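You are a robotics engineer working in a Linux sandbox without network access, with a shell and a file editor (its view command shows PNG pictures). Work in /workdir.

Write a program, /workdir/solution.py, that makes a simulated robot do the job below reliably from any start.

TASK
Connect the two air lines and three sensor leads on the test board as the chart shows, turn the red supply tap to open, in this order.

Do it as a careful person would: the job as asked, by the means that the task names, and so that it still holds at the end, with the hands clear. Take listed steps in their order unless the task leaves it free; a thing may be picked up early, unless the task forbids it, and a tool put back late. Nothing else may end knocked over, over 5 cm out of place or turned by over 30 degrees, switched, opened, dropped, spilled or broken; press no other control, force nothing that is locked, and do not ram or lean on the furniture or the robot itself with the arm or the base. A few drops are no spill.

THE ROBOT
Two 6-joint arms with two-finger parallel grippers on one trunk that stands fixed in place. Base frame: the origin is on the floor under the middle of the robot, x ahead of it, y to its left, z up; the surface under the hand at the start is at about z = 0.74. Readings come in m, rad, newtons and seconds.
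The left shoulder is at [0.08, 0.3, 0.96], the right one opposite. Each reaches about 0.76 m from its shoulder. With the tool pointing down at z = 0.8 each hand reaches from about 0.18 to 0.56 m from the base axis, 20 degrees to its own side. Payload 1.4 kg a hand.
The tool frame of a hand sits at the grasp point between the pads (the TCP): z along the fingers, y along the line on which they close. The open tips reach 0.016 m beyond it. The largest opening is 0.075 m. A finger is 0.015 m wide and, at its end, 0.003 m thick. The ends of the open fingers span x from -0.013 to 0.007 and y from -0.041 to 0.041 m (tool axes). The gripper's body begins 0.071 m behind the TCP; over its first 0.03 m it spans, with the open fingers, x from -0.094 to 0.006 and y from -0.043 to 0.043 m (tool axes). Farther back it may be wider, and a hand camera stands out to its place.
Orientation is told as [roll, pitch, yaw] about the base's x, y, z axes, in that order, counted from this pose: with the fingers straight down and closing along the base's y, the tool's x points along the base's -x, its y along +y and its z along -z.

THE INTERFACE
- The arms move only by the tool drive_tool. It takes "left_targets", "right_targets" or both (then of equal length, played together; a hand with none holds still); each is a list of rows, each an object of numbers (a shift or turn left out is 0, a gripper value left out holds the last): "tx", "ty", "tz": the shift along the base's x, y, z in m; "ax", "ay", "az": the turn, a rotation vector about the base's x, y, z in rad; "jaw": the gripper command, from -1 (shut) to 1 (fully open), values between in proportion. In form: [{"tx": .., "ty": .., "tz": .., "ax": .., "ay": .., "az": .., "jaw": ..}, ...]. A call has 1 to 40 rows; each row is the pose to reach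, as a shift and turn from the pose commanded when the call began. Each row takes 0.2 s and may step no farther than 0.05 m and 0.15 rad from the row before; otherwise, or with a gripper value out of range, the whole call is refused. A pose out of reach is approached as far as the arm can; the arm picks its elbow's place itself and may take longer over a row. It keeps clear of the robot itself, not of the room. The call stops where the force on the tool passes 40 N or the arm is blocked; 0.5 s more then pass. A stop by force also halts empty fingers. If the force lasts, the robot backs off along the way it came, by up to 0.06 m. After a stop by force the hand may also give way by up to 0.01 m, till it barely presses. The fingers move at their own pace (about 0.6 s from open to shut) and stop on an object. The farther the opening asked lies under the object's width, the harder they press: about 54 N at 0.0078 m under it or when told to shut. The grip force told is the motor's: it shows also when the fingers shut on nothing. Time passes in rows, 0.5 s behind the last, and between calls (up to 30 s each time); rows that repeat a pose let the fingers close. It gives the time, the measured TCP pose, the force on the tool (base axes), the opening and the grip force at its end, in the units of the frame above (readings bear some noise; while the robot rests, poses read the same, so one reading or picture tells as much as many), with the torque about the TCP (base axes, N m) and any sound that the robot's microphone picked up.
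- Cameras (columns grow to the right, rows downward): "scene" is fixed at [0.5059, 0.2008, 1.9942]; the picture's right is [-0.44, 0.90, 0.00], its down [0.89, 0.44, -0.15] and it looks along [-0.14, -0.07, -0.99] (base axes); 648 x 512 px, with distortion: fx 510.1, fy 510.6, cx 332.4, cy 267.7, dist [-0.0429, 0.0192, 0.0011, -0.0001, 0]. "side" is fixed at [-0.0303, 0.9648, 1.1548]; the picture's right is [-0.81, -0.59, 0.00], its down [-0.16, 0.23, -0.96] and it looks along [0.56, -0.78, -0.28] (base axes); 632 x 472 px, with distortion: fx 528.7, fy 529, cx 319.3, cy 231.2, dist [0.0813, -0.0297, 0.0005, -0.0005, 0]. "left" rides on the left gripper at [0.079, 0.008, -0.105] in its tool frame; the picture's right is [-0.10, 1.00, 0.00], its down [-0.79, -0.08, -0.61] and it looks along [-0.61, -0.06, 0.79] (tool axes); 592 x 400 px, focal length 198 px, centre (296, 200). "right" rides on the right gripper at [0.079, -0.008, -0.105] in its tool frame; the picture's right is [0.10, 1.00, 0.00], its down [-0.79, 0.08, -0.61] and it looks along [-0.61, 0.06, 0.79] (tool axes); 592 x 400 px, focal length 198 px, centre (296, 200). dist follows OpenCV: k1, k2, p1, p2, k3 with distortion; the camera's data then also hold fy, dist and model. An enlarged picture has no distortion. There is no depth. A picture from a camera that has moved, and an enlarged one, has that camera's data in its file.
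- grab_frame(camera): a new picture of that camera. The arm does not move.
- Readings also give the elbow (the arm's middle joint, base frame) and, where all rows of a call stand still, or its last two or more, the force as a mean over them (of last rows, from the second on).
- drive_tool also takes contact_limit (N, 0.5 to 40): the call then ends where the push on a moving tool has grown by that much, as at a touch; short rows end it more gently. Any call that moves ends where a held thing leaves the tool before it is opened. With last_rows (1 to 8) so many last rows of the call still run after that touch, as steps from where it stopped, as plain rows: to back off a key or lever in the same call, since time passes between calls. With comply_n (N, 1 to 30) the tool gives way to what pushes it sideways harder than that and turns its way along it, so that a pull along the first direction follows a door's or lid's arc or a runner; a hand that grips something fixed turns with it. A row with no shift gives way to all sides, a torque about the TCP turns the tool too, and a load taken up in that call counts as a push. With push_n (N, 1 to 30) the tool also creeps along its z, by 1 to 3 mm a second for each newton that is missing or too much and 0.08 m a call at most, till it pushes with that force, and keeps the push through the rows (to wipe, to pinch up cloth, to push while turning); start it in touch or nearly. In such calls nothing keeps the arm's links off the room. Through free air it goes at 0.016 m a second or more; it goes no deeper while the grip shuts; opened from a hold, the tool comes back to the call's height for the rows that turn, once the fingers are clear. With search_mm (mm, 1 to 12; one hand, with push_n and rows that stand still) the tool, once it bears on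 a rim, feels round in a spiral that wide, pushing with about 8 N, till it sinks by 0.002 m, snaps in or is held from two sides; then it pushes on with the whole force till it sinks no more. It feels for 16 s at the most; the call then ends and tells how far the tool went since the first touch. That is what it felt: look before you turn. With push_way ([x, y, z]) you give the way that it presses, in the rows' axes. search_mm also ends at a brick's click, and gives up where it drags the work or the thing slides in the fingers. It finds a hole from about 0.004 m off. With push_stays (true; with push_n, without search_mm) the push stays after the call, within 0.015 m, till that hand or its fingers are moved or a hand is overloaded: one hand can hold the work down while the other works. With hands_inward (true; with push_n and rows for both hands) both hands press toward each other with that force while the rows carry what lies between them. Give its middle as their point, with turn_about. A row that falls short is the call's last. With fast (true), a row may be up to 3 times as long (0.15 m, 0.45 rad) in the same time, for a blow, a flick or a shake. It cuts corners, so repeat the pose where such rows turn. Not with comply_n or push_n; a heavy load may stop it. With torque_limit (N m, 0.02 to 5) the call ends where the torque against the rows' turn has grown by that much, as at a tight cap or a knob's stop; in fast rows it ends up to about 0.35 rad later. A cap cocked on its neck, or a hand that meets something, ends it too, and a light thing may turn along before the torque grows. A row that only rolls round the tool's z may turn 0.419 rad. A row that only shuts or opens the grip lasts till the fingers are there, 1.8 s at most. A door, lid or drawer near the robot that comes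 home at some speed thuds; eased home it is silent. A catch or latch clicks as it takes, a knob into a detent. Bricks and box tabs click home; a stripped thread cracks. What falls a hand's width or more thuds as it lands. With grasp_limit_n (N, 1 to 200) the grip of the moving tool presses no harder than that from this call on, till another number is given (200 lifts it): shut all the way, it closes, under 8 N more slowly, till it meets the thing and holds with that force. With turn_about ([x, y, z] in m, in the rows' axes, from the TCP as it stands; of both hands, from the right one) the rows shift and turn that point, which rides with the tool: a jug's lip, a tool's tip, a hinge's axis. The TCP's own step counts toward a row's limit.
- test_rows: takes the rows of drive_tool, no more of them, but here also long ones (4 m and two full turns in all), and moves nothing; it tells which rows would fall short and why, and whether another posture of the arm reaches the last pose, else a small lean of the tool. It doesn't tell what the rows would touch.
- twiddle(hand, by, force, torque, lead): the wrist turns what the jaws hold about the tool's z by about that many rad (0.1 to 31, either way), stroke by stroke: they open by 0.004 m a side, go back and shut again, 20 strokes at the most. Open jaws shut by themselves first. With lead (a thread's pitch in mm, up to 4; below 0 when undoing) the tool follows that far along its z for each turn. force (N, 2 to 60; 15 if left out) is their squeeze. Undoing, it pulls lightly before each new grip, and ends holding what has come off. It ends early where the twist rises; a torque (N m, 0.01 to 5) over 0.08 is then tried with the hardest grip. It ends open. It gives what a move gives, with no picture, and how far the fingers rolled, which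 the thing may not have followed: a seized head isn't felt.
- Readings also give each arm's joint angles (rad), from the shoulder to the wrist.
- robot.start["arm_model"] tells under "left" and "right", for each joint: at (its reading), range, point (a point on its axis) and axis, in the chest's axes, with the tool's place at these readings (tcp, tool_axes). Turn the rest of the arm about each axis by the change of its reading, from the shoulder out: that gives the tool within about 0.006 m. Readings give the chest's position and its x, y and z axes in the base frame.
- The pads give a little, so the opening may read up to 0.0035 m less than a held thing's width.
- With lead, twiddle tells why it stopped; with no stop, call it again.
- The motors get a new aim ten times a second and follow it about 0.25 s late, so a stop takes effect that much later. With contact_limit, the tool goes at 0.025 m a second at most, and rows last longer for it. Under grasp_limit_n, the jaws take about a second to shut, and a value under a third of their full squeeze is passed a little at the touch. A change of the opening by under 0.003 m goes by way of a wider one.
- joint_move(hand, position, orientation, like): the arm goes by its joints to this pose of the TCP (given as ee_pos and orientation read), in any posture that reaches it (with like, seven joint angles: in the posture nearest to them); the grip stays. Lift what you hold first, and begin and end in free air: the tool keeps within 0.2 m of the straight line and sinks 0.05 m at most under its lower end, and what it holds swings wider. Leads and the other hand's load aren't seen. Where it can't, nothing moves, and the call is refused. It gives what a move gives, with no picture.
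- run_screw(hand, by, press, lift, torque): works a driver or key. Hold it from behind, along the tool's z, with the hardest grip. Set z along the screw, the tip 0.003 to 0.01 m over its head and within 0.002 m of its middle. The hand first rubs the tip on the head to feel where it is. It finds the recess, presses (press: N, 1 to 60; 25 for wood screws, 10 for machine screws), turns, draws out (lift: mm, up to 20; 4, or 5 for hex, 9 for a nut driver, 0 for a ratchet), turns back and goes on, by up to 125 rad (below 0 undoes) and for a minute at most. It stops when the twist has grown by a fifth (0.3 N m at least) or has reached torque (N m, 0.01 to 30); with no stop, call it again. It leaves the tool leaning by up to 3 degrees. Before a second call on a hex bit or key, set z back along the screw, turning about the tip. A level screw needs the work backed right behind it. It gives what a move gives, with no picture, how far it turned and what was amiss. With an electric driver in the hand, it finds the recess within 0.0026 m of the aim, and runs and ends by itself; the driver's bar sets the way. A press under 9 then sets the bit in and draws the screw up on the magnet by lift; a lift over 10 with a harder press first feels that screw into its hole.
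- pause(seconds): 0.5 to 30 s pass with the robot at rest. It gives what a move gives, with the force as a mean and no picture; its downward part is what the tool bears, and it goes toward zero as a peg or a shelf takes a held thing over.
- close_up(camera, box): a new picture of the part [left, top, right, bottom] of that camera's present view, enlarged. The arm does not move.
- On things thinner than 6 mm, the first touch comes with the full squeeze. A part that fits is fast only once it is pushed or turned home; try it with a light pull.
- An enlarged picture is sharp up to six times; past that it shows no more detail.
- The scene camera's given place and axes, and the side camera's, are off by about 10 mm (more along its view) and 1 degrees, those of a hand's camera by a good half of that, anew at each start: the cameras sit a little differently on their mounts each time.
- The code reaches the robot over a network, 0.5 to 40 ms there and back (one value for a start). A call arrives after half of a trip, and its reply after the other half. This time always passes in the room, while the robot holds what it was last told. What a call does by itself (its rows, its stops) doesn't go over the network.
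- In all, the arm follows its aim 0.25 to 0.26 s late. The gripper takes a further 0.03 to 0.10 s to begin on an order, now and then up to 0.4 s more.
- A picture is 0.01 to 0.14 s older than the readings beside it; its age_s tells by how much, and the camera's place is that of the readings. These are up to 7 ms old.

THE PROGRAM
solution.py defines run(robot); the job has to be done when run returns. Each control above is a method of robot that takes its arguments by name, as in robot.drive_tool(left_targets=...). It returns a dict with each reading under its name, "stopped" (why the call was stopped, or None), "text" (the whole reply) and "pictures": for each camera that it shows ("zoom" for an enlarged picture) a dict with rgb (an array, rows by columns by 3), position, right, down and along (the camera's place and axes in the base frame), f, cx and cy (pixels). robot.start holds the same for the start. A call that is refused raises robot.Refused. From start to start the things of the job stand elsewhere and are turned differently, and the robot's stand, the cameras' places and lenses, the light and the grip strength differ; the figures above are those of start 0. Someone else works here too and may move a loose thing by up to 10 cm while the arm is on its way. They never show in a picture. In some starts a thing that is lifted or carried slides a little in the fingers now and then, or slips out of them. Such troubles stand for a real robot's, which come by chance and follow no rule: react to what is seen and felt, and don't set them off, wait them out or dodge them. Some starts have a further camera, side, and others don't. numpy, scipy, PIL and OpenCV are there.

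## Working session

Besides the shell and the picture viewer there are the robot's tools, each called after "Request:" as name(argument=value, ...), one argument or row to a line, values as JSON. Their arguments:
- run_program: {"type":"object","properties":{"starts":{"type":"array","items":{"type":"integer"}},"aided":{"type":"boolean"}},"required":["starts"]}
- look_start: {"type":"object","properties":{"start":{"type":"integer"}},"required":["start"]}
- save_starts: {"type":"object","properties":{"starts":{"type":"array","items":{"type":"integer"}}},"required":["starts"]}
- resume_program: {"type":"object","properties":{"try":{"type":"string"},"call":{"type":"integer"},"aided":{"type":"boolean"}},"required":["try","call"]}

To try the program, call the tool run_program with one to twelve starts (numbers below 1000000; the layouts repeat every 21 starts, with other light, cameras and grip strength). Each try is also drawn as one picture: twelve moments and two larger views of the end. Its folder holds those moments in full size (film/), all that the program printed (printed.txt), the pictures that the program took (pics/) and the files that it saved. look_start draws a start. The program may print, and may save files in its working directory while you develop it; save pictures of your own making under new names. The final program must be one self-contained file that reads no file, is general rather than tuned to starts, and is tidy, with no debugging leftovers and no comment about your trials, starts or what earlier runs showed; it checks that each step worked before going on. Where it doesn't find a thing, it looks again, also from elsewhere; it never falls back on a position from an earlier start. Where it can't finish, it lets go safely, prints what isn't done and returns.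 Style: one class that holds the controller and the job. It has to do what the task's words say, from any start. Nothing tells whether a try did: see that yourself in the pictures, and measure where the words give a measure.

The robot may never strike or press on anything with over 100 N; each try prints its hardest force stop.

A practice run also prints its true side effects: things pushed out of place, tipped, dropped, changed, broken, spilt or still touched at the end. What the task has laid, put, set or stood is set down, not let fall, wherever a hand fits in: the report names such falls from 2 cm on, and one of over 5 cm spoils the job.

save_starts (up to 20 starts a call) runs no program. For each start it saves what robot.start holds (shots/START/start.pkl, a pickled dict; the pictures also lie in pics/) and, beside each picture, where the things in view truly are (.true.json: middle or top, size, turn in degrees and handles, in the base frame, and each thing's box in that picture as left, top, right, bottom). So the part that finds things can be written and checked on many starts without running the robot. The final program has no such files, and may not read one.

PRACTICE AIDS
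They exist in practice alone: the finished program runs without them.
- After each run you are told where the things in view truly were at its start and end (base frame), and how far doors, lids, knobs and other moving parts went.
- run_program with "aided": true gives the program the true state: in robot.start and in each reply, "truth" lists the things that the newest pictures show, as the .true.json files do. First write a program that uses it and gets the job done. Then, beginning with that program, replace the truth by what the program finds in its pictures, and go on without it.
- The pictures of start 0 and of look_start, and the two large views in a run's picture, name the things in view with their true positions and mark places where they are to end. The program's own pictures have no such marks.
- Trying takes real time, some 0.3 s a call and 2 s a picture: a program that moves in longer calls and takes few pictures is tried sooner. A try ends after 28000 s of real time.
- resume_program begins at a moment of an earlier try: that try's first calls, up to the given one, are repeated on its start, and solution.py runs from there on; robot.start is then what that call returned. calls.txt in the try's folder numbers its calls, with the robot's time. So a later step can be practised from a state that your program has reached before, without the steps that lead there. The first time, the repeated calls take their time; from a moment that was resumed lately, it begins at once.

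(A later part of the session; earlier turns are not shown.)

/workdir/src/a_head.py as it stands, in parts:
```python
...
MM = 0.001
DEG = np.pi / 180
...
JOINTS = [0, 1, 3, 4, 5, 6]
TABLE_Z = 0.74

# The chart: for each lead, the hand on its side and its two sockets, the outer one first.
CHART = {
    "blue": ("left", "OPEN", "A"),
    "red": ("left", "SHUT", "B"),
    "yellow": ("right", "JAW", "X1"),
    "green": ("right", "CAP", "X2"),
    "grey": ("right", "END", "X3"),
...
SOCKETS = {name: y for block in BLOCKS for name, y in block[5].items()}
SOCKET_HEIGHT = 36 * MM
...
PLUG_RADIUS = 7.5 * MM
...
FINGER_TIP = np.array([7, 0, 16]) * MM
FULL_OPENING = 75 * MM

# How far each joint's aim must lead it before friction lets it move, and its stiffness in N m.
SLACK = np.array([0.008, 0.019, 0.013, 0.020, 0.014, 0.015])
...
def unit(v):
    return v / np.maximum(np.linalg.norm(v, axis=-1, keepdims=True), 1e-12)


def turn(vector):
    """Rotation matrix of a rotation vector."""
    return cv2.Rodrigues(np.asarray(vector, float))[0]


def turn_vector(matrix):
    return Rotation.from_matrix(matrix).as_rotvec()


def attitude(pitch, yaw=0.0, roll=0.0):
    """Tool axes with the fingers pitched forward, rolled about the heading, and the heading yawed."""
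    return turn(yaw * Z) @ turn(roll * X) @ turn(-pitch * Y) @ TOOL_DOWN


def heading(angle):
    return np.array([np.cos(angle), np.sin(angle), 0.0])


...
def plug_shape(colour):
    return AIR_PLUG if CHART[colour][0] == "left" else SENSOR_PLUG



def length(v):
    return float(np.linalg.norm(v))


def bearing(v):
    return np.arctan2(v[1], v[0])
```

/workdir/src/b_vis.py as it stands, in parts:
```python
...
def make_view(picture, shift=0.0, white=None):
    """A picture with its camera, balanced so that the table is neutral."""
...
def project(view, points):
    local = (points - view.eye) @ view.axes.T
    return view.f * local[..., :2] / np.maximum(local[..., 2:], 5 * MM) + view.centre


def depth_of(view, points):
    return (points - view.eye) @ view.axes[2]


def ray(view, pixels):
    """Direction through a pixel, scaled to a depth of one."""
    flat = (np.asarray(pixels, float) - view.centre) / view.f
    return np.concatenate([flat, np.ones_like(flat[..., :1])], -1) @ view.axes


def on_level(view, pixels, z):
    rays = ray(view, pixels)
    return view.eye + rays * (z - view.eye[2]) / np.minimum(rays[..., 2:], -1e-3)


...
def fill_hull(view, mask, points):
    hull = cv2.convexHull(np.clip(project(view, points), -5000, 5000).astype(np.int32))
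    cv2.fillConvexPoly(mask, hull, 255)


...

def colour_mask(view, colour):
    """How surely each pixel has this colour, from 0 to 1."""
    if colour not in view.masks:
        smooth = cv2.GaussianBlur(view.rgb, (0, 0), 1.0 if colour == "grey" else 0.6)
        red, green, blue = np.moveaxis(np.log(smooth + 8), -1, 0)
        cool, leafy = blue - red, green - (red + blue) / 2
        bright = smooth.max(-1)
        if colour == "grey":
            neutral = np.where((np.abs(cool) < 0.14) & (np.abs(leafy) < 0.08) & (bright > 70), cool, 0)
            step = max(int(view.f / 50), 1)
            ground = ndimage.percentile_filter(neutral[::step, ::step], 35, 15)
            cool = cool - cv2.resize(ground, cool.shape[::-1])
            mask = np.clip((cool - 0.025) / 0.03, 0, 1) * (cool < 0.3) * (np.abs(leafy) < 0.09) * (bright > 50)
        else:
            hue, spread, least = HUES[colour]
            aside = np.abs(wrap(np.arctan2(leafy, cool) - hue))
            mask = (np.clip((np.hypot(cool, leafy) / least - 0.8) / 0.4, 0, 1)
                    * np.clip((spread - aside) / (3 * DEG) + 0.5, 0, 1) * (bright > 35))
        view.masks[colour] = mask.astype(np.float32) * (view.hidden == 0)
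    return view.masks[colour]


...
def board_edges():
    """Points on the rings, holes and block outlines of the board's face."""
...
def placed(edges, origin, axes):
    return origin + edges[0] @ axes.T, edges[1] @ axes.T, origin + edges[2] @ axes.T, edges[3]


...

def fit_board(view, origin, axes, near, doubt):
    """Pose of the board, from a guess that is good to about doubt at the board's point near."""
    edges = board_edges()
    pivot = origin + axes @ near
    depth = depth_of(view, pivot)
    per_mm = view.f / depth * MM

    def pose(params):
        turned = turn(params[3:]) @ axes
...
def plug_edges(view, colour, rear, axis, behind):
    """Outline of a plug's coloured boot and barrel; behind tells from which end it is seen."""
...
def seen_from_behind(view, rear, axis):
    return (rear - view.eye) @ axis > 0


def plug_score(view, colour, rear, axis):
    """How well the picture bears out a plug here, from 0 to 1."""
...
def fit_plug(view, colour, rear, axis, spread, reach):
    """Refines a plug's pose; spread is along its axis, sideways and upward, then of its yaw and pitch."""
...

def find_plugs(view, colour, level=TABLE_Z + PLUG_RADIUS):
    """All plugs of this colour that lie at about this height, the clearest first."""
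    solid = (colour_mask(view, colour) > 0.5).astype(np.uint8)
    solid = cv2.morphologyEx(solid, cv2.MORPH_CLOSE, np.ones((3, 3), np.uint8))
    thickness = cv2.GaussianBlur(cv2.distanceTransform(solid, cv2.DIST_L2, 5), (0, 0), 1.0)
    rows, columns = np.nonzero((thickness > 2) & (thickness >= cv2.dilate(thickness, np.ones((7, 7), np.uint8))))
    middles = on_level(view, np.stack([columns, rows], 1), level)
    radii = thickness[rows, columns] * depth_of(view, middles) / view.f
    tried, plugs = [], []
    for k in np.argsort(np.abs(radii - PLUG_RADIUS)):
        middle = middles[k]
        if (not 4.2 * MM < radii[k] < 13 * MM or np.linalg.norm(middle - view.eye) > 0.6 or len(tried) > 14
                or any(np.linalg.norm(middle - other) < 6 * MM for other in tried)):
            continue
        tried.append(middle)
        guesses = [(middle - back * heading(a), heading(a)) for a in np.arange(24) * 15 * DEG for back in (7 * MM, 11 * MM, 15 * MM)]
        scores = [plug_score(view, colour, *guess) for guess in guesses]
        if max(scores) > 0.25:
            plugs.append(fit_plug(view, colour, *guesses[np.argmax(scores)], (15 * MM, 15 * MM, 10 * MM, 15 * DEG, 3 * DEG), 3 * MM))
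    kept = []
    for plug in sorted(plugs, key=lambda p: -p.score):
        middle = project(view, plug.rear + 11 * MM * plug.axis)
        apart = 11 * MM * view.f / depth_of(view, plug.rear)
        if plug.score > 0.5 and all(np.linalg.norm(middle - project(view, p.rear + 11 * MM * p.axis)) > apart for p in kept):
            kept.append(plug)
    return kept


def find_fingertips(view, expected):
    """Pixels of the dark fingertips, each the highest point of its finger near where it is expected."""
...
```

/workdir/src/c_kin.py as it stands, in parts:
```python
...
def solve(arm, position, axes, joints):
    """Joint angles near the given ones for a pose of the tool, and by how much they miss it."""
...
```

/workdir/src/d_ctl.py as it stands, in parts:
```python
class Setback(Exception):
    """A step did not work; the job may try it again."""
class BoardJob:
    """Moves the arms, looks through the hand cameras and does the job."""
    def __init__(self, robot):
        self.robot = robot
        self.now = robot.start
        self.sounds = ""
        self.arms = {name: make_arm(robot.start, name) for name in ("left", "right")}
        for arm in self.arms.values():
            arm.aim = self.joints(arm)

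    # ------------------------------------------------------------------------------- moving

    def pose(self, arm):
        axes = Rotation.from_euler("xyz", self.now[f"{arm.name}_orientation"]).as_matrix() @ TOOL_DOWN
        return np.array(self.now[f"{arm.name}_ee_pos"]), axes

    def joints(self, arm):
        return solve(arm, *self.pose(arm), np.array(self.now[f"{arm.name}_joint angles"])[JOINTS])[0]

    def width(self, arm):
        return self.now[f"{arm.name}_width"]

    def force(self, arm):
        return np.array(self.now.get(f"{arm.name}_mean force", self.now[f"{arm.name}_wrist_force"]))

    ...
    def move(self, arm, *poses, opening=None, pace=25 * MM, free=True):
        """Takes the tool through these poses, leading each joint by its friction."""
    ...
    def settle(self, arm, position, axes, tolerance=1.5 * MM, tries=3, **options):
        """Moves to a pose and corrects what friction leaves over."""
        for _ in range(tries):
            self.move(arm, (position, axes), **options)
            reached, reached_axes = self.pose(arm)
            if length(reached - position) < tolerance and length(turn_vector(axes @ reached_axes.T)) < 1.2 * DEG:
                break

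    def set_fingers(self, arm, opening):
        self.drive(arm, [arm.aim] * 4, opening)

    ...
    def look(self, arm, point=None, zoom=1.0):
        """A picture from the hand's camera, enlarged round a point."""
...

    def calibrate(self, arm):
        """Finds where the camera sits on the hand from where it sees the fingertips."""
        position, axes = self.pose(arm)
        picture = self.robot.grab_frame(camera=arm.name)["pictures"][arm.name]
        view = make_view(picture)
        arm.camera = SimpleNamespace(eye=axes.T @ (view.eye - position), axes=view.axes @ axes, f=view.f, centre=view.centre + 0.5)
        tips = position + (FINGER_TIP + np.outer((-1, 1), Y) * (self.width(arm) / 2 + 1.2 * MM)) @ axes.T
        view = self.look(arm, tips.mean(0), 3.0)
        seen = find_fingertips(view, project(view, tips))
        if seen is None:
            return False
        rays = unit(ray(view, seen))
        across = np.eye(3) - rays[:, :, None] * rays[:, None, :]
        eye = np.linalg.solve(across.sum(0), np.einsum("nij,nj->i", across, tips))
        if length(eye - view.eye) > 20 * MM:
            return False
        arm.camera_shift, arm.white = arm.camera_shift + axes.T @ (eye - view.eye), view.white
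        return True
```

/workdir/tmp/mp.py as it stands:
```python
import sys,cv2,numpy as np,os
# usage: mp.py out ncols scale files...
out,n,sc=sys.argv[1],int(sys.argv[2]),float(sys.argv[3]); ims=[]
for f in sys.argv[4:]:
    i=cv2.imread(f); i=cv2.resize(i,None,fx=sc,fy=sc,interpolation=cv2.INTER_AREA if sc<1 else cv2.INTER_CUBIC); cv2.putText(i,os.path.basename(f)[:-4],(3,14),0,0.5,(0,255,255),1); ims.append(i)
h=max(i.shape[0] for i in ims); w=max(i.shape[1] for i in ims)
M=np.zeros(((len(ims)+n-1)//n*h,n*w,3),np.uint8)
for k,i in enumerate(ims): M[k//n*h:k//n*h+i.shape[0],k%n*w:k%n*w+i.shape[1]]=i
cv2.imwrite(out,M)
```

View /workdir/tmp/a.png

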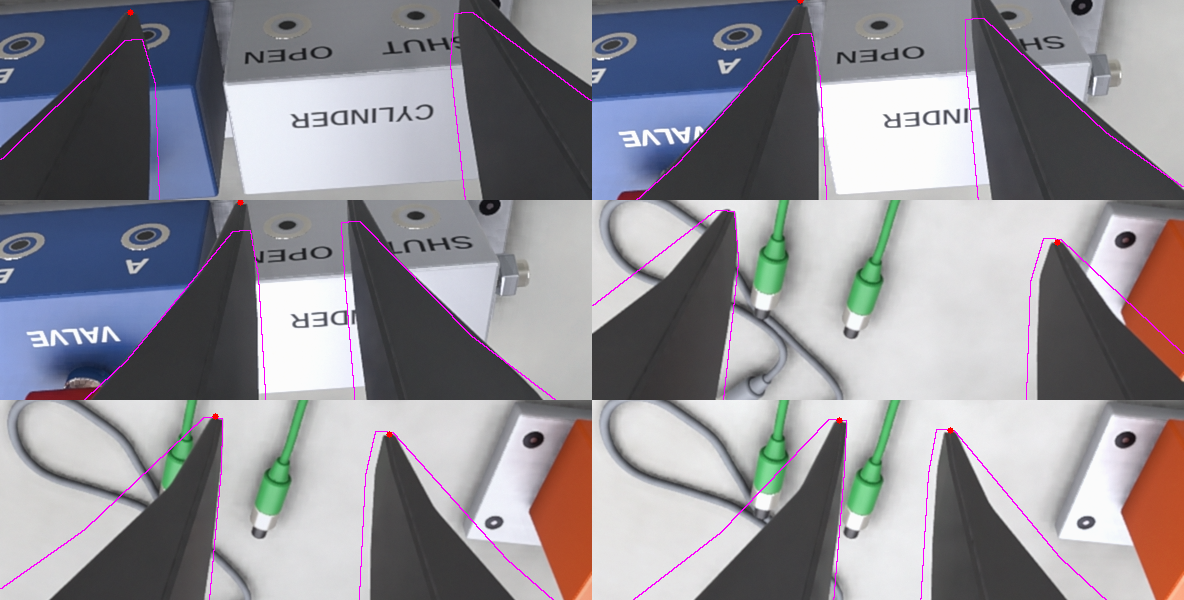

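```bash
cd /workdir; python3 - <<'E'
s=open('src/d_ctl.py').read()
a=s.index('    def calibrate(self, arm):')
s=s[:a]+'''    def sight_fingers(self, arm):
        """How far the camera sits off its given place, judged by where it sees the fingertips."""
        position, axes = self.pose(arm)
        tips = position + (FINGER_TIP + np.outer((-1, 1), Y) * (self.width(arm) / 2 + 1.8 * MM)) @ axes.T
        view = self.look(arm, tips.mean(0), 3.0)
        seen = find_fingertips(view, project(view, tips))
        if seen is None:
            return None
        rays = unit(ray(view, seen))
        across = np.eye(3) - rays[:, :, None] * rays[:, None, :]
        eye = np.linalg.solve(across.sum(0), np.einsum("nij,nj->i", across, tips))
        return axes.T @ (eye - view.eye), view.white

    def calibrate(self, arm):
        """Sets up a hand's camera over bare table; two openings must give the same result."""
        for x, y in ((0.33, 0.14), (0.3, 0.06), (0.3, 0.24), (0.36, 0.34)):
            self.travel(arm, np.array([x, arm.side * y, 0.85]), attitude(-10 * DEG), FULL_OPENING)
            found = [self.sight_fingers(arm)]
            self.set_fingers(arm, 50 * MM)
            found.append(self.sight_fingers(arm))
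            dbg('calibrate', arm.name, [f and f[0] / MM for f in found])  #dbg
            if all(found) and length(found[0][0] - found[1][0]) < 3.5 * MM:
                arm.camera_shift, arm.white = 0.7 * found[0][0] + 0.3 * found[1][0], found[0][1]
                return
        raise Setback(f"the {arm.name} camera does not see its fingertips")

    def see_board(self, arm, view, near, doubt):
        """Updates where this arm has the board; tells whether the picture bore it out."""
        fit = fit_board(view, *arm.board, near, doubt)
        good = fit.count >= 40 and fit.share > 0.5
        dbg('board', fit.count, fit.share, fit.params[:3] / MM, turn_vector(fit.axes) / DEG, view=view, edges=placed(board_edges(), fit.origin, fit.axes), good=fit.good)  #dbg
        if good:
            arm.board = fit.origin, fit.axes
        return good

    def find_board(self, arm):
        """Finds the board by its blue valve and orange sensors, then fits its face."""
        for x, y in ((0.42, 0.14), (0.38, 0.05), (0.4, 0.25), (0.45, -0.02)):
            self.travel(arm, np.array([x, y - 0.2 * (arm.side < 0), 0.9]), attitude(15 * DEG), 0.0)
            view = self.look(arm)
            for guess in guess_board(view):
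                arm.board = guess
                near = Y * np.clip((view.eye - guess[0]) @ guess[1][:, 1], -0.25, 0.05)
                if self.see_board(arm, self.look(arm, guess[0] + guess[1] @ near, 2.0), near, 30 * MM):
                    return
        raise Setback("the test board was not found")

    def socket(self, arm, name):
        origin, axes = arm.board
        return origin + axes[:, 1] * SOCKETS[name]
'''
s=s.replace('''            arm.aim = self.joints(arm)

''','''            arm.aim = self.joints(arm)
            position, axes = self.pose(arm)
            view = make_view(robot.start["pictures"][arm.name])
            arm.camera = SimpleNamespace(eye=axes.T @ (view.eye - position), axes=view.axes @ axes, f=view.f, centre=view.centre + 0.5)

''',1)
s=s.replace('''    def set_fingers(self''','''    def travel(self, arm, position, axes, opening=None):
        """Moves an empty hand to a pose by way of a height that clears the board."""
        here, here_axes = self.pose(arm)
        poses = [(position, axes)]
        if length((position - here)[:2]) > 40 * MM or length(turn_vector(axes @ here_axes.T)) > 25 * DEG:
            poses = [(np.r_[here[:2], max(here[2], CLEAR_Z)], here_axes), (np.r_[position[:2], max(position[2], CLEAR_Z)], axes)] + poses
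        return self.move(arm, *poses, opening=opening, pace=35 * MM)

    def set_fingers(self''')
open('src/d_ctl.py','w').write(s)

s=open('src/a_head.py').read()
s=s.replace('TABLE_Z = 0.74\n','TABLE_Z = 0.74\nCLEAR_Z = 0.87\n')
open('src/a_head.py','w').write(s)

s=open('src/b_vis.py').read()
s=s.replace('''def fit_board(view''','''def solid_patches(view, colour, level):
    """Middles of the broad patches of a colour, taken to lie at this height, the largest first."""
    solid = cv2.morphologyEx((colour_mask(view, colour) > 0.5).astype(np.uint8), cv2.MORPH_CLOSE, np.ones((3, 3), np.uint8))
    solid = cv2.morphologyEx(solid, cv2.MORPH_OPEN, np.ones((11, 11), np.uint8))
    _, _, stats, middles = cv2.connectedComponentsWithStats(solid)
    points = [on_level(view, middles[k], level) for k in 1 + np.argsort(-stats[1:, cv2.CC_STAT_AREA])]
    return [point for point in points if length(point - view.eye) < 0.7]


def guess_board(view):
    """Rough poses of the board from its blue valve, turned toward the orange sensors or square on."""
    level = TABLE_Z + SOCKET_HEIGHT
    guesses = []
    for valve in solid_patches(view, "blue", level + 20 * MM)[:2]:
        sensors = [point for point in solid_patches(view, "orange", level + 20 * MM) if 0.2 < length(point - valve) < 0.45]
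        yaws = [bearing(valve - sensors[0]) - np.pi / 2] if sensors else []
        for yaw in sorted(yaws + [0.0], key=lambda a: abs(a) < 8 * DEG and a != 0):
            guesses.append((np.r_[valve[:2], level] - 14 * MM * heading(yaw), turn(yaw * Z)))
    return guesses


def fit_board(view''')
s=s.replace('''def colour_mask(view''','''def hide_plug(view, colour, rear, axis):
    """Marks the pixels that a plug covers."""
    shape = plug_shape(colour)
    side = unit(np.cross(Z, axis))
    ring = np.array([np.cos(a) * side + np.sin(a) * np.cross(axis, side) for a in np.arange(12) * 30 * DEG])
    for first, last, radius in ((0, shape.collar, 9 * MM), (shape.collar, shape.tip, 5 * MM), (-50 * MM, 0, 6 * MM)):
        fill_hull(view, view.hidden, np.vstack([rear + s * axis + radius * ring for s in (first, last)]))


def colour_mask(view''')
open('src/b_vis.py','w').write(s)
E
cat > src/e_job.py <<'E'

    # -------------------------------------------------------------------------------- plugs

    def is_seated(self, arm, plug):
        """Whether a plug lies where it would if it were in one of its sockets."""
        return any(length(np.cross(plug.rear - self.socket(arm, name), X)) < 18 * MM
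                   and abs(self.socket(arm, name)[0] - plug.rear[0] - 35 * MM) < 25 * MM for name in CHART[plug.colour][1:])

    def search(self, arm, colour, wanted):
        """Looks over the table from several places for the loose plugs of a lead."""
        plugs = []
        middle = self.socket(arm, CHART[colour][1])[1]
        beside = arm.side * 0.42
        spots = [(0.4, beside, -10), (0.52, beside, 12), (0.4, middle, -10), (0.52, beside - arm.side * 0.14, 14),
                 (0.36, beside + arm.side * 0.12, -10), (0.47, beside + arm.side * 0.1, 15)]
        for x, y, pitch in spots:
            self.travel(arm, np.array([x, y, 0.95]), attitude(pitch * DEG), 0.0)
            for spot in plug_spots(self.look(arm), colour)[:4]:
                if any(length(spot - p.rear - 11 * MM * p.axis) < 25 * MM for p in plugs):
                    continue
                view = self.look(arm, spot, 4.0)
                for plug in find_plugs(view, colour):
                    dbg('found', colour, plug.rear / MM, bearing(plug.axis) / DEG, plug.score, view=view, plug=plug)  #dbg
                    if plug.score > 0.6 and not self.is_seated(arm, plug) and all(length(plug.rear - p.rear) > 22 * MM for p in plugs):
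                        plugs.append(plug)
            if len(plugs) >= wanted:
                break
        return plugs

    def sight_plug(self, arm, plug, zoom, within):
        """Sees a lying plug afresh from where the hand is now."""
        view = self.look(arm, plug.rear + 11 * MM * plug.axis, zoom)
        near = [p for p in find_plugs(view, plug.colour, plug.rear[2]) if length(p.rear - plug.rear) < within]
        if not near:
            dbg('lost', view=view)  #dbg
            raise Setback(f"the {plug.colour} plug is not where it was")
        plug = min(near, key=lambda p: length(p.rear - plug.rear))
        dbg('sight', plug.rear / MM, bearing(plug.axis) / DEG, plug.axis[2] / DEG, plug.score, view=view, plug=plug)  #dbg
        return plug

    def pick(self, arm, plug, pitch, roll):
        """Closes in on a plug by sight and grips its barrel."""
        position, axes = grip_pose(plug, pitch, roll)
        self.travel(arm, position + 45 * MM * Z, axes, PICK_OPENING)
        plug = self.sight_plug(arm, plug, 2.5, 40 * MM)
        position, axes = grip_pose(plug, pitch, roll)
        self.settle(arm, position + 20 * MM * Z, axes, 3 * MM)
        plug = self.sight_plug(arm, plug, 4.0, 15 * MM)
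        for _ in range(3):
            position, axes = grip_pose(plug, pitch, roll)
            self.move(arm, (position, axes), pace=10 * MM, free=False)
            plug = self.sight_plug(arm, plug, 4.0, 15 * MM)
            miss = self.pose(arm)[0] - grip_pose(plug, pitch, roll)[0]
            dbg('grip miss', miss / MM, self.force(arm))  #dbg
            if length(miss) < 2.5 * MM:
                break
        self.set_fingers(arm, 0.0)
        dbg('width', self.width(arm))  #dbg
        if not self.holds(arm):
            raise Setback(f"the fingers missed the {plug.colour} plug")
        position, axes = self.pose(arm)
        rear, axis = axes.T @ (plug.rear - position), axes.T @ plug.axis
        return SimpleNamespace(colour=plug.colour, rear=rear * [1, 0, 1], axis=unit(axis * [1, 0, 1]))

    def holds(self, arm):
        return 10.5 * MM < self.width(arm) < 17 * MM

    def measure_held(self, arm, held):
        """Measures how the plug lies in the fingers."""
        position, axes = self.pose(arm)
        rear, axis = position + axes @ held.rear, axes @ held.axis
        view = self.look(arm, rear + 15 * MM * axis, 6.0)
        fit = fit_held(view, held.colour, rear, axis)
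        dbg('held', axes.T @ (fit.rear - position) / MM, axes.T @ fit.axis, 'was', held.rear / MM, held.axis, fit.score, fit.share, view=view, plug=fit)  #dbg
        held.rear, held.axis = axes.T @ (fit.rear - position), axes.T @ fit.axis

    def socket_pose(self, arm, held, name, gap, roll):
        """The tool's pose at which the held plug points into a socket, its tip this far from the face."""
        board_axes = arm.board[1] @ turn(roll * X)
        side = unit(Y - held.axis * held.axis[1])
        axes = board_axes @ np.array([held.axis, side, np.cross(held.axis, side)])
        rear = self.socket(arm, name) - board_axes[:, 0] * (gap + plug_shape(held.colour).tip)
        return rear - axes @ held.rear, axes

    def tip_offset(self, arm, held, name):
        """Where the held plug's tip is from a socket, and how it points, in the board's axes."""
        position, axes = self.pose(arm)
        tip = position + axes @ (held.rear + plug_shape(held.colour).tip * held.axis)
        return (tip - self.socket(arm, name)) @ arm.board[1], axes @ held.axis @ arm.board[1]

    def see_socket(self, arm, held, name, doubt):
        position, axes = self.pose(arm)
        view = self.look(arm, self.socket(arm, name), 2.2)
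        hide_plug(view, held.colour, position + axes @ held.rear, axes @ held.axis)
        return self.see_board(arm, view, SOCKETS[name] * Y, doubt)

    def carry(self, arm, held, name, roll):
        """Draws the plug back clear of the board and takes it to the front of its socket."""
        position, axes = self.pose(arm)
        goal, goal_axes = self.socket_pose(arm, held, name, 30 * MM, roll)
        lane = goal[2] + 30 * MM
        poses = [(np.r_[position[:2], lane], axes)]
        if position[0] > goal[0] + 20 * MM:
            poses.append((np.r_[goal[0] + 20 * MM, position[1], lane], axes))
        self.move(arm, *poses, (np.r_[goal[:2], lane], goal_axes), (goal + 10 * MM * Z, goal_axes), pace=15 * MM)

    def align(self, arm, held, name, roll):
        """Brings the plug's tip to the mouth of its socket, by sight."""
        self.measure_held(arm, held)
        self.see_socket(arm, held, name, 20 * MM)
        self.settle(arm, *self.socket_pose(arm, held, name, 15 * MM, roll), pace=10 * MM)
        self.see_socket(arm, held, name, 5 * MM)
        for _ in range(5):
            self.move(arm, self.socket_pose(arm, held, name, 3 * MM, roll), pace=5 * MM)
            self.see_socket(arm, held, name, 2 * MM)
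            tip, axis = self.tip_offset(arm, held, name)
            dbg('tip', tip / MM, axis[1:] / DEG, arm.friction.T * 1000)  #dbg
            if length(tip[1:]) < 0.8 * MM and length(axis[1:]) < 1.5 * DEG:
                break
E
python3 - <<'E'
s=open('/workdir/src/b_vis.py').read()
a=s.index('def find_plugs('); b=s.index('    kept = []')
s=s[:a]+'''def plug_spots(view, colour, level=TABLE_Z + PLUG_RADIUS):
    """Places at this height where the colour is about as thick as a plug, the likeliest first."""
    solid = (colour_mask(view, colour) > 0.5).astype(np.uint8)
    solid = cv2.morphologyEx(solid, cv2.MORPH_CLOSE, np.ones((3, 3), np.uint8))
    thickness = cv2.GaussianBlur(cv2.distanceTransform(solid, cv2.DIST_L2, 5), (0, 0), 1.0)
    rows, columns = np.nonzero((thickness > 2) & (thickness >= cv2.dilate(thickness, np.ones((7, 7), np.uint8))))
    middles = on_level(view, np.stack([columns, rows], 1), level)
    radii = thickness[rows, columns] * depth_of(view, middles) / view.f
    spots = []
    for k in np.argsort(np.abs(radii - PLUG_RADIUS)):
        if (4.2 * MM < radii[k] < 13 * MM and length(middles[k] - view.eye) < 0.55 and len(spots) < 15
                and all(length(middles[k] - other[0]) > 6 * MM for other in spots)):
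            guesses = [(middles[k] - back * heading(a), heading(a)) for a in np.arange(24) * 15 * DEG for back in (7 * MM, 11 * MM, 15 * MM)]
            scores = [plug_score(view, colour, *guess) for guess in guesses]
            spots.append((middles[k], max(scores), guesses[np.argmax(scores)]))
    return [guess for _, score, guess in sorted(spots, key=lambda spot: -spot[1]) if score > 0.25]


def fit_held(view, colour, rear, axis):
    """Pose of the plug between the fingers, which may have slid or tilted."""
    fits = [fit_plug(view, colour, rear + slide * axis, axis, (8 * MM, 2 * MM, 4 * MM, 2 * DEG, 10 * DEG), 3 * MM)
            for slide in (0, -6 * MM, 6 * MM)]
    return max(fits, key=lambda fit: fit.count)


def find_plugs(view, colour, level=TABLE_Z + PLUG_RADIUS):
    """All plugs of this colour that lie at about this height, the clearest first."""
    plugs = [fit_plug(view, colour, *guess, (15 * MM, 15 * MM, 10 * MM, 15 * DEG, 3 * DEG), 3 * MM)
             for guess in plug_spots(view, colour, level)]
'''+s[b:]
open('/workdir/src/b_vis.py','w').write(s)
s=open('/workdir/src/e_job.py').read()
s=s.replace('''            for spot in plug_spots(self.look(arm), colour)[:4]:
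''','''            for rear, axis in plug_spots(self.look(arm), colour)[:4]:
                spot = rear + 11 * MM * axis
''')
open('/workdir/src/e_job.py','w').write(s)
s=open('/workdir/src/c_kin.py').read()
s+='''

def grip_pose(plug, pitch, roll):
    """The tool's pose for gripping a lying plug, with the fingertips just off the table."""
    yaw = bearing(plug.axis)
    axes = attitude(pitch, yaw, roll)
    corner = plug.rear + 4 * MM * plug.axis - 6.5 * MM * (turn(roll * heading(yaw)) @ Z)
    return corner - axes @ FINGER_TIP, axes
'''
open('/workdir/src/c_kin.py','w').write(s)
s=open('/workdir/src/a_head.py').read()
s=s.replace('FULL_OPENING = 75 * MM\n','FULL_OPENING = 75 * MM\nPICK_OPENING = 32 * MM\n')
open('/workdir/src/a_head.py','w').write(s)
E
cat > tmp/dbg.py <<'E'


import pickle, os, time
np.set_printoptions(precision=2, suppress=True, linewidth=220)
DBG = SimpleNamespace(n=0, calls=0, clock=0, log=[])
def dbg(*a, view=None, edges=None, good=None, plug=None, marks=None):
    def f(x):
        if isinstance(x, (float, np.floating)): return f'{x:.3g}' if abs(x) < 100 else f'{x:.0f}'
        if isinstance(x, np.ndarray): return '[' + ' '.join(f'{v:.1f}' if np.abs(x).max() > 1.5 else f'{v:.2f}' for v in x.ravel()) + ']'
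        if isinstance(x, (list, tuple)): return '(' + ' '.join(f(v) for v in x) + ')'
        return str(x)
    tag = ''
    if view is not None:
        DBG.n += 1; tag = f'<{DBG.n}>'
        im = np.clip(view.rgb, 0, 255).astype('u1'); im[(view.hidden > 0) & (cv2.erode(view.hidden, np.ones((3, 3), 'u1')) == 0)] = (255, 0, 255)
        if plug is not None:
            edges = plug_edges(view, plug.colour, plug.rear, plug.axis, seen_from_behind(view, plug.rear, plug.axis)); good = getattr(plug, 'good', None)
            if good is not None and len(good) != len(edges[0]): good = None
            marks = [plug.rear + plug_shape(plug.colour).tip * plug.axis]
        if edges is not None:
            for k, p in enumerate(project(view, edges[0])):
                if np.abs(p).max() < 3000: cv2.circle(im, tuple(np.round(p * 8).astype(int)), 7, (0, 255, 0) if good is None or good[k] else (255, 0, 0), -1, cv2.LINE_AA, 3)
        for m in (marks if marks is not None else []):
            cv2.drawMarker(im, tuple(np.clip(np.round(project(view, m)), -999, 999).astype(int)), (0, 255, 255), cv2.MARKER_CROSS, 9)
        cv2.imwrite(f'd{DBG.n:03d}_{a[0].split()[0]}.jpg', im[..., ::-1], [cv2.IMWRITE_JPEG_QUALITY, 90])
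        pickle.dump(dict(tag=a, view={k: (v.astype(np.float16) if k == 'rgb' else v) for k, v in vars(view).items() if k != 'masks'}, plug=plug, now={k: v for k, v in DBG.now.items() if k != 'pictures'}), open(f'd{DBG.n:03d}.pkl', 'wb')) if DBG.keep else None
    print(f'c{DBG.calls} t{DBG.clock:.0f}{tag}', *[f(x) for x in a], flush=True)
DBG.keep = True
class Proxy:
    def __init__(s, r): s.r = r; s.start = r.start; s.Refused = r.Refused; DBG.now = r.start
    def __getattr__(s, n):
        def call(**k):
            r = getattr(s.r, n)(**k); DBG.calls += 1
            if 'left_ee_pos' in r: DBG.now = r; DBG.clock = r['clock']
            DBG.truth = r.get('truth')
            if r.get('stopped'): dbg('STOPPED', r['stopped'])
            for key in r:
                if 'sound' in key or 'hear' in key: dbg('SOUND', key, r[key])
            return r
        return call
def tr(word):
    return [(t['name'][:12], np.array(t['centre']) * 1000, round(t.get('yaw', 0) + 90)) for t in (DBG.truth or []) if word in t['name'] and 'plug' in t['name']]
E
cat > build.sh <<'E'
#!/bin/bash
# build.sh final | build.sh dev [extra.py]
cd /workdir
if [ "$1" = final ]; then cat src/[a-z]_*.py | grep -v '#dbg$' > solution.py
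else cat src/[a-z]_*.py tmp/dbg.py ${2:-tmp/run_dev.py} > solution.py; fi
python3 -m py_compile solution.py && wc -l solution.py
E
chmod +x build.sh
cat > tmp/x1.py <<'E'
def run(robot):
    j = BoardJob(Proxy(robot)); arm = j.arms['left']
    j.calibrate(arm); j.find_board(arm)
    plugs = j.search(arm, 'blue', 2); dbg('truth', tr('blue'))
    plug = min(plugs, key=lambda p: p.rear[1])
    held = j.pick(arm, plug, 28 * DEG, 0)
    j.carry(arm, held, 'OPEN', 0); j.align(arm, held, 'OPEN', 0); j.measure_held(arm, held)
    pickle.dump((j.arms, held, DBG.calls), open('state.pkl', 'wb'))
    for gap in (0, -3, -6, -10, -14, -18, -22):
        j.move(arm, j.socket_pose(arm, held, 'OPEN', gap * MM, 0), pace=3 * MM, free=False)
        j.see_socket(arm, held, 'OPEN', 2 * MM); tip, axis = j.tip_offset(arm, held, 'OPEN')
        dbg('push', gap, tip / MM, axis[1:] / DEG, j.force(arm), (arm.aim - j.joints(arm)) * 1000)
    j.measure_held(arm, held); dbg('truth', tr('blue')); print(j.now['text'])
E
./build.sh dev tmp/x1.py
```

```text
906 solution.py
```

Request:
run_program(
  starts=[0,4],
  aided=true,
)

```text
start 0: the program ran to its end; ended at 40 s after 55 calls; force stops 0; side effects: tr blue line b is still touched; picture: runs/007_start0/film.png
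truly, at the start (base frame, m): blue air line middle [0.287, 0.486, 0.744]; blue air plug middle [0.411, 0.485, 0.747], turned -102.0 degrees; blue air plug middle [0.4, 0.436, 0.747], turned -102.0 degrees; red air line middle [0.515, 0.476, 0.744]; red air plug middle [0.614, 0.511, 0.747], turned -60.0 degrees; red air plug middle [0.639, 0.468, 0.747], turned -60.0 degrees; yellow sensor lead middle [0.495, -0.273, 0.743]; yellow sensor plug middle [0.592, -0.201, 0.747], turned -66.0 degrees; yellow sensor plug middle [0.613, -0.246, 0.747], turned -66.0 degrees; green sensor lead middle [0.533, -0.421, 0.743]; green sensor plug middle [0.621, -0.338, 0.747], turned -58.0 degrees; green sensor plug middle [0.647, -0.38, 0.747], turned -58.0 degrees; grey sensor lead middle [0.423, -0.444, 0.744]; grey sensor plug middle [0.542, -0.422, 0.748], turned -93.0 degrees; grey sensor plug middle [0.541, -0.476, 0.748], turned -91.0 degrees; red supply tap middle [0.494, 0.215, 0.834], turned to 0.0 degrees (shut 0.0, open 90.0)
truly, at the end (base frame, m): blue air line middle [0.293, 0.315, 0.759]; blue air plug middle [0.391, 0.393, 0.748], turned -68.0 degrees; blue air plug middle [0.426, 0.299, 0.785], turned -90.0 degrees; red air line middle [0.515, 0.476, 0.744]; red air plug middle [0.614, 0.511, 0.748], turned -60.0 degrees; red air plug middle [0.639, 0.468, 0.748], turned -61.0 degrees; yellow sensor lead middle [0.495, -0.273, 0.743]; yellow sensor plug middle [0.592, -0.201, 0.747], turned -66.0 degrees; yellow sensor plug middle [0.613, -0.246, 0.747], turned -66.0 degrees; green sensor lead middle [0.533, -0.421, 0.743]; green sensor plug middle [0.621, -0.338, 0.747], turned -58.0 degrees; green sensor plug middle [0.647, -0.38, 0.747], turned -58.0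 degrees; grey sensor lead middle [0.423, -0.444, 0.744]; grey sensor plug middle [0.542, -0.422, 0.748], turned -93.0 degrees; grey sensor plug middle [0.541, -0.476, 0.748], turned -91.0 degrees; red supply tap middle [0.494, 0.215, 0.834], turned to 0.0 degrees (shut 0.0, open 90.0)
truly, parts that move: red supply tap turns from 0 (shut) to 90 (open) degrees: 0 at the start, 0 to 0 on the way, 0 at the end
rd 162 0.9 [-0.20 0.13 -0.06] [-0.4 4.3 1.6]
c37 t31 tip [-2.8 -0.9 -0.4] [-0.17 -0.31] [0.9 -1.6 -2.7 -5.2 -1.5 -1.0 4.2 18.2 15.4 16.9 11.8 12.4]
c39 t32<16> board 164 0.916 [0.25 -0.24 0.15] [-0.5 4.2 1.7]
c39 t32 tip [-2.2 -0.6 -0.5] [-0.18 -0.09] [0.9 -1.6 -2.7 -5.4 -1.5 -1.0 4.2 18.2 15.4 17.0 11.8 12.4]
c40 t32<17> held [8.8 -0.5 10.8] [-0.89 0.01 0.46] was [9.2 -0.7 10.7] [-0.88 0.01 0.47] 0.311 0.895
c42 t33<18> board 157 0.867 [-0.44 0.08 -0.56] [-0.5 4.3 1.7]
c42 t33 push 0 [0.74 -0.16 1.14] [-0.17 0.36] [-4.0 -0.4 0.8] [-2.4 19.3 -21.9 17.6 12.3 14.4]
c44 t34<19> board 161 0.89 [0.24 -0.05 0.26] [-0.5 4.3 1.7]
c44 t34 push -3 [2.9 -0.4 -0.2] [-0.18 0.23] [-5.8 -0.4 0.7] [-3.7 18.6 -22.9 18.6 11.1 13.5]
c46 t35<20> board 157 0.867 [0.13 -0.22 -0.08] [-0.5 4.3 1.7]
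c46 t35 push -6 [5.5 -0.3 -0.4] [-0.15 0.26] [-4.5 -0.5 0.6] [-4.4 18.0 -24.4 19.6 11.0 13.2]
c48 t36<21> board 155 0.871 [-0.07 -0.04 0.29] [-0.5 4.1 1.8]
c48 t36 push -10 [8.6 -0.1 -0.7] [-0.12 -0.22] [-4.8 -0.1 0.2] [-3.8 20.6 -25.9 15.9 10.1 11.6]
c50 t37<22> board 155 0.871 [0.22 -0.02 0.09] [-0.5 4.0 1.6]
c50 t37 push -14 [9.0 -0.2 -1.3] [0.01 -1.10] [-5.7 -1.1 2.1] [-1.8 20.2 -18.6 -9.3 11.8 13.0]
c52 t39<23> board 160 0.899 [0.50 0.12 -0.06] [-0.4 3.7 1.7]
c52 t39 push -18 [9.2 -0.4 -1.4] [-0.1 -1.7] [-9.1 -1.7 4.8] [-4.0 27.5 -26.3 -49.3 11.2 -12.6]
c54 t40<24> board 160 0.889 [0.15 -0.01 0.29] [-0.4 3.7 1.7]
c54 t40 push -22 [11.9 -0.3 -1.5] [-0.1 -1.6] [-8.7 -1.0 5.0] [-2.4 31.6 -28.9 -54.3 15.1 8.5]
c55 t40<25> held [8.7 -0.6 11.2] [-0.89 0.01 0.45] was [8.8 -0.5 10.8] [-0.89 0.01 0.46] 0.396 0.833
c55 t40 truth ((blue air plu [391.0 393.0 748.0] 22) (blue air plu [426.0 299.0 785.0] 0))
clock: 40.4
left_ee_pos: [0.4119, 0.3005, 0.7938]
left_orientation: [-0.011, -0.386, 0.023]
left_wrist_force: [-8.7, -1.0, 5.0]
left_torque: [-0.02, -0.19, -0.09]
left_width: 0.0133
left_gripper_force: 54.2
left_joint angles: [-0.005, 0.38, 0.0, 2.182, 0.194, 1.567, 0.017]
left_elbow: [0.1813, 0.2988, 1.2036]
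right_ee_pos: [0.3586, -0.4953, 0.8863]
right_orientation: [-0.005, -0.014, -0.019]
right_wrist_force: [-0.1, 0.2, -0.6]
right_torque: [0.02, 0.03, 0.04]
right_width: 0.0748
right_gripper_force: 0.0
right_joint angles: [-0.52, 0.503, 0.0, 1.566, 1.058, 1.569, -0.501]
right_elbow: [0.19, -0.3758, 1.1934]
left joints allow a turn about the tool's z of: [2.094, -2.094]
chest position: [-0.0002, -0.0001, 0.9598]
chest axes: [[1.0, 0.0, 0.0002], [0.0, 1.0, 0.0001], [-0.0002, -0.0001, 1.0]]

start 4: the program ran to its end; ended at 43 s after 57 calls; force stops 0; side effects: tr blue line b is still touched; picture: runs/007_start4/film.png
truly, at the start (base frame, m): blue air line middle [0.276, 0.385, 0.744]; blue air plug middle [0.399, 0.404, 0.747], turned -93.0 degrees; blue air plug middle [0.396, 0.355, 0.747], turned -93.0 degrees; red air line middle [0.407, 0.531, 0.744]; red air plug middle [0.522, 0.577, 0.747], turned -80.0 degrees; red air plug middle [0.531, 0.527, 0.747], turned -80.0 degrees; yellow sensor lead middle [0.304, -0.284, 0.743]; yellow sensor plug middle [0.408, -0.221, 0.747], turned -70.0 degrees; yellow sensor plug middle [0.425, -0.268, 0.747], turned -70.0 degrees; green sensor lead middle [0.403, -0.313, 0.744]; green sensor plug middle [0.525, -0.307, 0.747], turned -99.0 degrees; green sensor plug middle [0.516, -0.357, 0.747], turned -100.0 degrees; grey sensor lead middle [0.544, -0.376, 0.743]; grey sensor plug middle [0.65, -0.339, 0.747], turned -130.0 degrees; grey sensor plug middle [0.618, -0.377, 0.747], turned -130.0 degrees; red supply tap middle [0.494, 0.215, 0.834], turned to 0.0 degrees (shut 0.0, open 90.0)
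truly, at the end (base frame, m): blue air line middle [0.286, 0.324, 0.758]; blue air plug middle [0.355, 0.445, 0.748], turned -44.0 degrees; blue air plug middle [0.425, 0.299, 0.785], turned -91.0 degrees; red air line middle [0.405, 0.537, 0.744]; red air plug middle [0.522, 0.577, 0.747], turned -82.0 degrees; red air plug middle [0.529, 0.527, 0.748], turned -83.0 degrees; yellow sensor lead middle [0.304, -0.284, 0.743]; yellow sensor plug middle [0.408, -0.221, 0.747], turned -70.0 degrees; yellow sensor plug middle [0.425, -0.268, 0.747], turned -70.0 degrees; green sensor lead middle [0.403, -0.313, 0.744]; green sensor plug middle [0.525, -0.307, 0.747], turned -99.0 degrees; green sensor plug middle [0.516, -0.357, 0.747], turned -100.0 degrees; grey sensor lead middle [0.544, -0.376, 0.743]; grey sensor plug middle [0.65, -0.339, 0.747], turned -130.0 degrees; grey sensor plug middle [0.618, -0.377, 0.747], turned -130.0 degrees; red supply tap middle [0.494, 0.215, 0.834], turned to 0.0 degrees (shut 0.0, open 90.0)
truly, parts that move: red supply tap turns from 0 (shut) to 90 (open) degrees: 0 at the start, 0 to 0 on the way, 0 at the end
 0.836 [0.35 -0.18 0.21] [0.5 1.2 -2.0]
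c39 t32 tip [-5.3 -0.9 -2.2] [0.09 -0.30] [-24.6 4.8 -34.1 35.1 -12.2 -20.8 14.7 19.2 17.7 18.0 11.6 24.4]
c41 t33<17> board 145 0.879 [0.14 0.09 0.66] [0.5 1.1 -2.0]
c41 t33 tip [-4.4 -0.9 -2.0] [0.11 -0.35] [-24.6 4.8 -34.6 34.4 -12.2 -20.8 14.7 19.2 17.8 17.8 11.6 24.4]
c42 t33<18> held [8.4 0.0 10.5] [-0.92 0.00 0.40] was [9.5 -0.1 9.2] [-0.90 -0.00 0.43] 0.681 0.85
c44 t35<19> board 149 0.882 [-0.33 -0.04 -1.29] [0.5 0.7 -2.0]
c44 t35 push 0 [0.77 -0.12 1.46] [-0.04 -0.25] [-3.9 -0.4 0.2] [-39.6 24.6 -54.1 56.4 -0.2 -45.2]
c46 t36<20> board 154 0.885 [0.37 -0.44 -0.03] [0.3 0.7 -2.0]
c46 t36 push -3 [3.7 -0.1 2.3] [-0.05 0.01] [-3.6 -0.5 0.8] [-40.2 27.3 -45.6 7.0 -17.5 -32.7]
c48 t37<21> board 150 0.857 [-0.06 -0.17 0.14] [0.2 0.5 -2.0]
c48 t37 push -6 [6.9 0.1 0.6] [0.01 -0.05] [-4.6 -1.3 0.0] [-38.3 24.7 -50.4 16.0 -21.3 -16.6]
c50 t38<22> board 143 0.856 [0.0 -1.7 -0.2] [0.3 0.6 -2.3]
c50 t38 push -10 [8.7 -0.4 -0.7] [0.50 -0.09] [-5.3 2.4 -0.2] [-21.1 24.0 -55.5 27.6 -4.1 -13.9]
c52 t40<23> board 150 0.857 [0.07 0.96 -0.01] [0.2 0.6 -2.2]
c52 t40 push -14 [9.9 0.4 -0.9] [0.47 -0.76] [-5.9 -1.7 1.0] [-35.7 27.1 -54.7 37.8 -24.4 -50.9]
c54 t41<24> board 152 0.879 [0.53 0.92 0.23] [0.2 0.3 -2.2]
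c54 t41 push -18 [10.9 0.0 -1.2] [0.0 -1.6] [-8.5 -0.6 2.7] [-37.5 30.4 -55.1 -9.2 -26.4 -43.9]
c56 t42<25> board 145 0.858 [0.15 0.36 -0.36] [0.1 0.1 -2.1]
c56 t42 push -22 [11.2 -0.1 -1.1] [0.1 -2.5] [-7.4 -0.3 3.8] [-38.3 31.5 -50.2 -34.4 -25.3 -26.5]
c57 t42<26> held [8.7 0.0 12.3] [-0.93 0.00 0.38] was [8.4 0.0 10.5] [-0.92 0.00 0.40] 0.666 0.864
c57 t42 truth ((blue air plu [355.0 445.0 748.0] 46) (blue air plu [425.0 299.0 785.0] -1))
clock: 42.5
left_ee_pos: [0.4123, 0.3006, 0.7975]
left_orientation: [0.002, -0.363, -0.038]
left_wrist_force: [-7.4, -0.3, 3.8]
left_torque: [0.03, -0.08, 0.03]
left_width: 0.0133
left_gripper_force: 54.9
left_joint angles: [-0.003, 0.384, 0.0, 2.15, 0.244, 1.559, -0.038]
left_elbow: [0.1793, 0.2999, 1.2043]
right_ee_pos: [0.3976, -0.3042, 0.8825]
right_orientation: [-0.007, -0.004, 0.007]
right_wrist_force: [0.4, 0.1, 1.1]
right_torque: [-0.02, -0.05, 0.02]
right_width: 0.0749
right_gripper_force: 0.1
right_joint angles: [-0.007, 0.468, 0.0, 1.635, 1.035, 1.578, -0.016]
right_elbow: [0.2008, -0.3052, 1.1983]
left joints allow a turn about the tool's z of: [2.094, -2.094]
chest position: [-0.0002, -0.0, 0.9599]
chest axes: [[1.0, 0.0, 0.0001], [0.0, 1.0, 0.0], [-0.0001, 0.0, 1.0]]
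```

```bash
cd /workdir; head -42 runs/007_start4/printed.txt | cut -c1-210; python3 tmp/mp.py tmp/a.png 3 0.9 runs/007_start4/d00{1,4,5,6,7,8}*.jpg runs/007_start4/d0{09,10,18,19,25,26}*.jpg; ls runs/007_start4/*.jpg | wc -l
```

```text
c4 t4 calibrate left ([-6.9 -0.5 -1.8] [-6.9 -0.9 -1.9])
c7 t6<1> board 234 0.696 [-14.0 -3.5 10.6] [-0.6 -0.5 -2.0]
c10 t9<2> found blue [376.2 406.1 743.2] -5.13 1
c10 t9<3> found blue [372.1 355.6 742.2] -5.11 0.999
c11 t9<4> found blue [372.1 355.9 742.8] -4.81 0.909
c11 t9 truth ((blue air plu [399.0 404.0 747.0] -3) (blue air plu [396.0 355.0 747.0] -3))
c13 t13<5> sight [379.2 356.2 746.0] -5.11 1.01 1
c17 t16<6> sight [377.5 358.1 747.8] -5.08 0.69 1
c19 t17<7> sight [376.5 355.7 746.9] -5.54 0.741 0.996
c19 t17 grip miss [0.2 -8.5 0.7] [-0.6 -1.4 6.7]
c21 t18<8> sight [376.7 355.5 746.9] -5.75 0.975 1
c21 t18 grip miss [-0.0 -8.6 0.8] [-5.5 -2.6 4.3]
c23 t20<9> sight [377.2 355.4 747.0] -5.66 0.95 0.972
c23 t20 grip miss [-0.3 -8.3 0.8] [-4.4 -1.7 4.9]
c24 t21 width 0.0133
c26 t24<10> held [9.5 -0.1 9.2] [-0.90 -0.00 0.43] was [9.6 0.0 8.6] [-0.89 -0.00 0.46] 0.681 0.95
c27 t24<11> board 106 0.876 [-7.5 2.3 -1.0] [0.6 1.8 -2.0]
c31 t28<12> board 117 0.842 [-0.9 2.2 -0.5] [0.3 1.4 -2.0]
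c33 t29<13> board 133 0.831 [1.29 0.93 0.22] [0.3 1.1 -2.1]
c33 t29 tip [-5.3 -2.7 -1.6] [-0.02 -0.25] [-23.9 4.8 -35.6 35.4 -10.9 -21.1 14.6 19.2 18.5 18.2 12.6 24.4]
c35 t30<14> board 149 0.871 [-0.20 0.22 -0.16] [0.3 1.2 -2.1]
c35 t30 tip [-1.38 -1.37 0.12] [-0.28 0.22] [-24.6 4.8 -34.1 35.4 -10.9 -20.2 14.7 19.2 17.7 18.2 12.6 24.3]
c37 t31<15> board 149 0.861 [-0.05 0.78 0.55] [0.4 1.1 -1.9]
c37 t31 tip [-3.2 -1.5 -0.8] [0.38 -0.21] [-24.6 4.8 -34.1 35.1 -12.2 -20.2 14.7 19.2 17.7 18.0 11.6 24.3]
c39 t32<16> board 138 0.836 [0.35 -0.18 0.21] [0.5 1.2 -2.0]
c39 t32 tip [-5.3 -0.9 -2.2] [0.09 -0.30] [-24.6 4.8 -34.1 35.1 -12.2 -20.8 14.7 19.2 17.7 18.0 11.6 24.4]
c41 t33<17> board 145 0.879 [0.14 0.09 0.66] [0.5 1.1 -2.0]
c41 t33 tip [-4.4 -0.9 -2.0] [0.11 -0.35] [-24.6 4.8 -34.6 34.4 -12.2 -20.8 14.7 19.2 17.8 17.8 11.6 24.4]
c42 t33<18> held [8.4 0.0 10.5] [-0.92 0.00 0.40] was [9.5 -0.1 9.2] [-0.90 -0.00 0.43] 0.681 0.85
c44 t35<19> board 149 0.882 [-0.33 -0.04 -1.29] [0.5 0.7 -2.0]
c44 t35 push 0 [0.77 -0.12 1.46] [-0.04 -0.25] [-3.9 -0.4 0.2] [-39.6 24.6 -54.1 56.4 -0.2 -45.2]
c46 t36<20> board 154 0.885 [0.37 -0.44 -0.03] [0.3 0.7 -2.0]
c46 t36 push -3 [3.7 -0.1 2.3] [-0.05 0.01] [-3.6 -0.5 0.8] [-40.2 27.3 -45.6 7.0 -17.5 -32.7]
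c48 t37<21> board 150 0.857 [-0.06 -0.17 0.14] [0.2 0.5 -2.0]
c48 t37 push -6 [6.9 0.1 0.6] [0.01 -0.05] [-4.6 -1.3 0.0] [-38.3 24.7 -50.4 16.0 -21.3 -16.6]
c50 t38<22> board 143 0.856 [0.0 -1.7 -0.2] [0.3 0.6 -2.3]
c50 t38 push -10 [8.7 -0.4 -0.7] [0.50 -0.09] [-5.3 2.4 -0.2] [-21.1 24.0 -55.5 27.6 -4.1 -13.9]
c52 t40<23> board 150 0.857 [0.07 0.96 -0.01] [0.2 0.6 -2.2]
c52 t40 push -14 [9.9 0.4 -0.9] [0.47 -0.76] [-5.9 -1.7 1.0] [-35.7 27.1 -54.7 37.8 -24.4 -50.9]
c54 t41<24> board 152 0.879 [0.53 0.92 0.23] [0.2 0.3 -2.2]
c54 t41 push -18 [10.9 0.0 -1.2] [0.0 -1.6] [-8.5 -0.6 2.7] [-37.5 30.4 -55.1 -9.2 -26.4 -43.9]
c56 t42<25> board 145 0.858 [0.15 0.36 -0.36] [0.1 0.1 -2.1]
26
```

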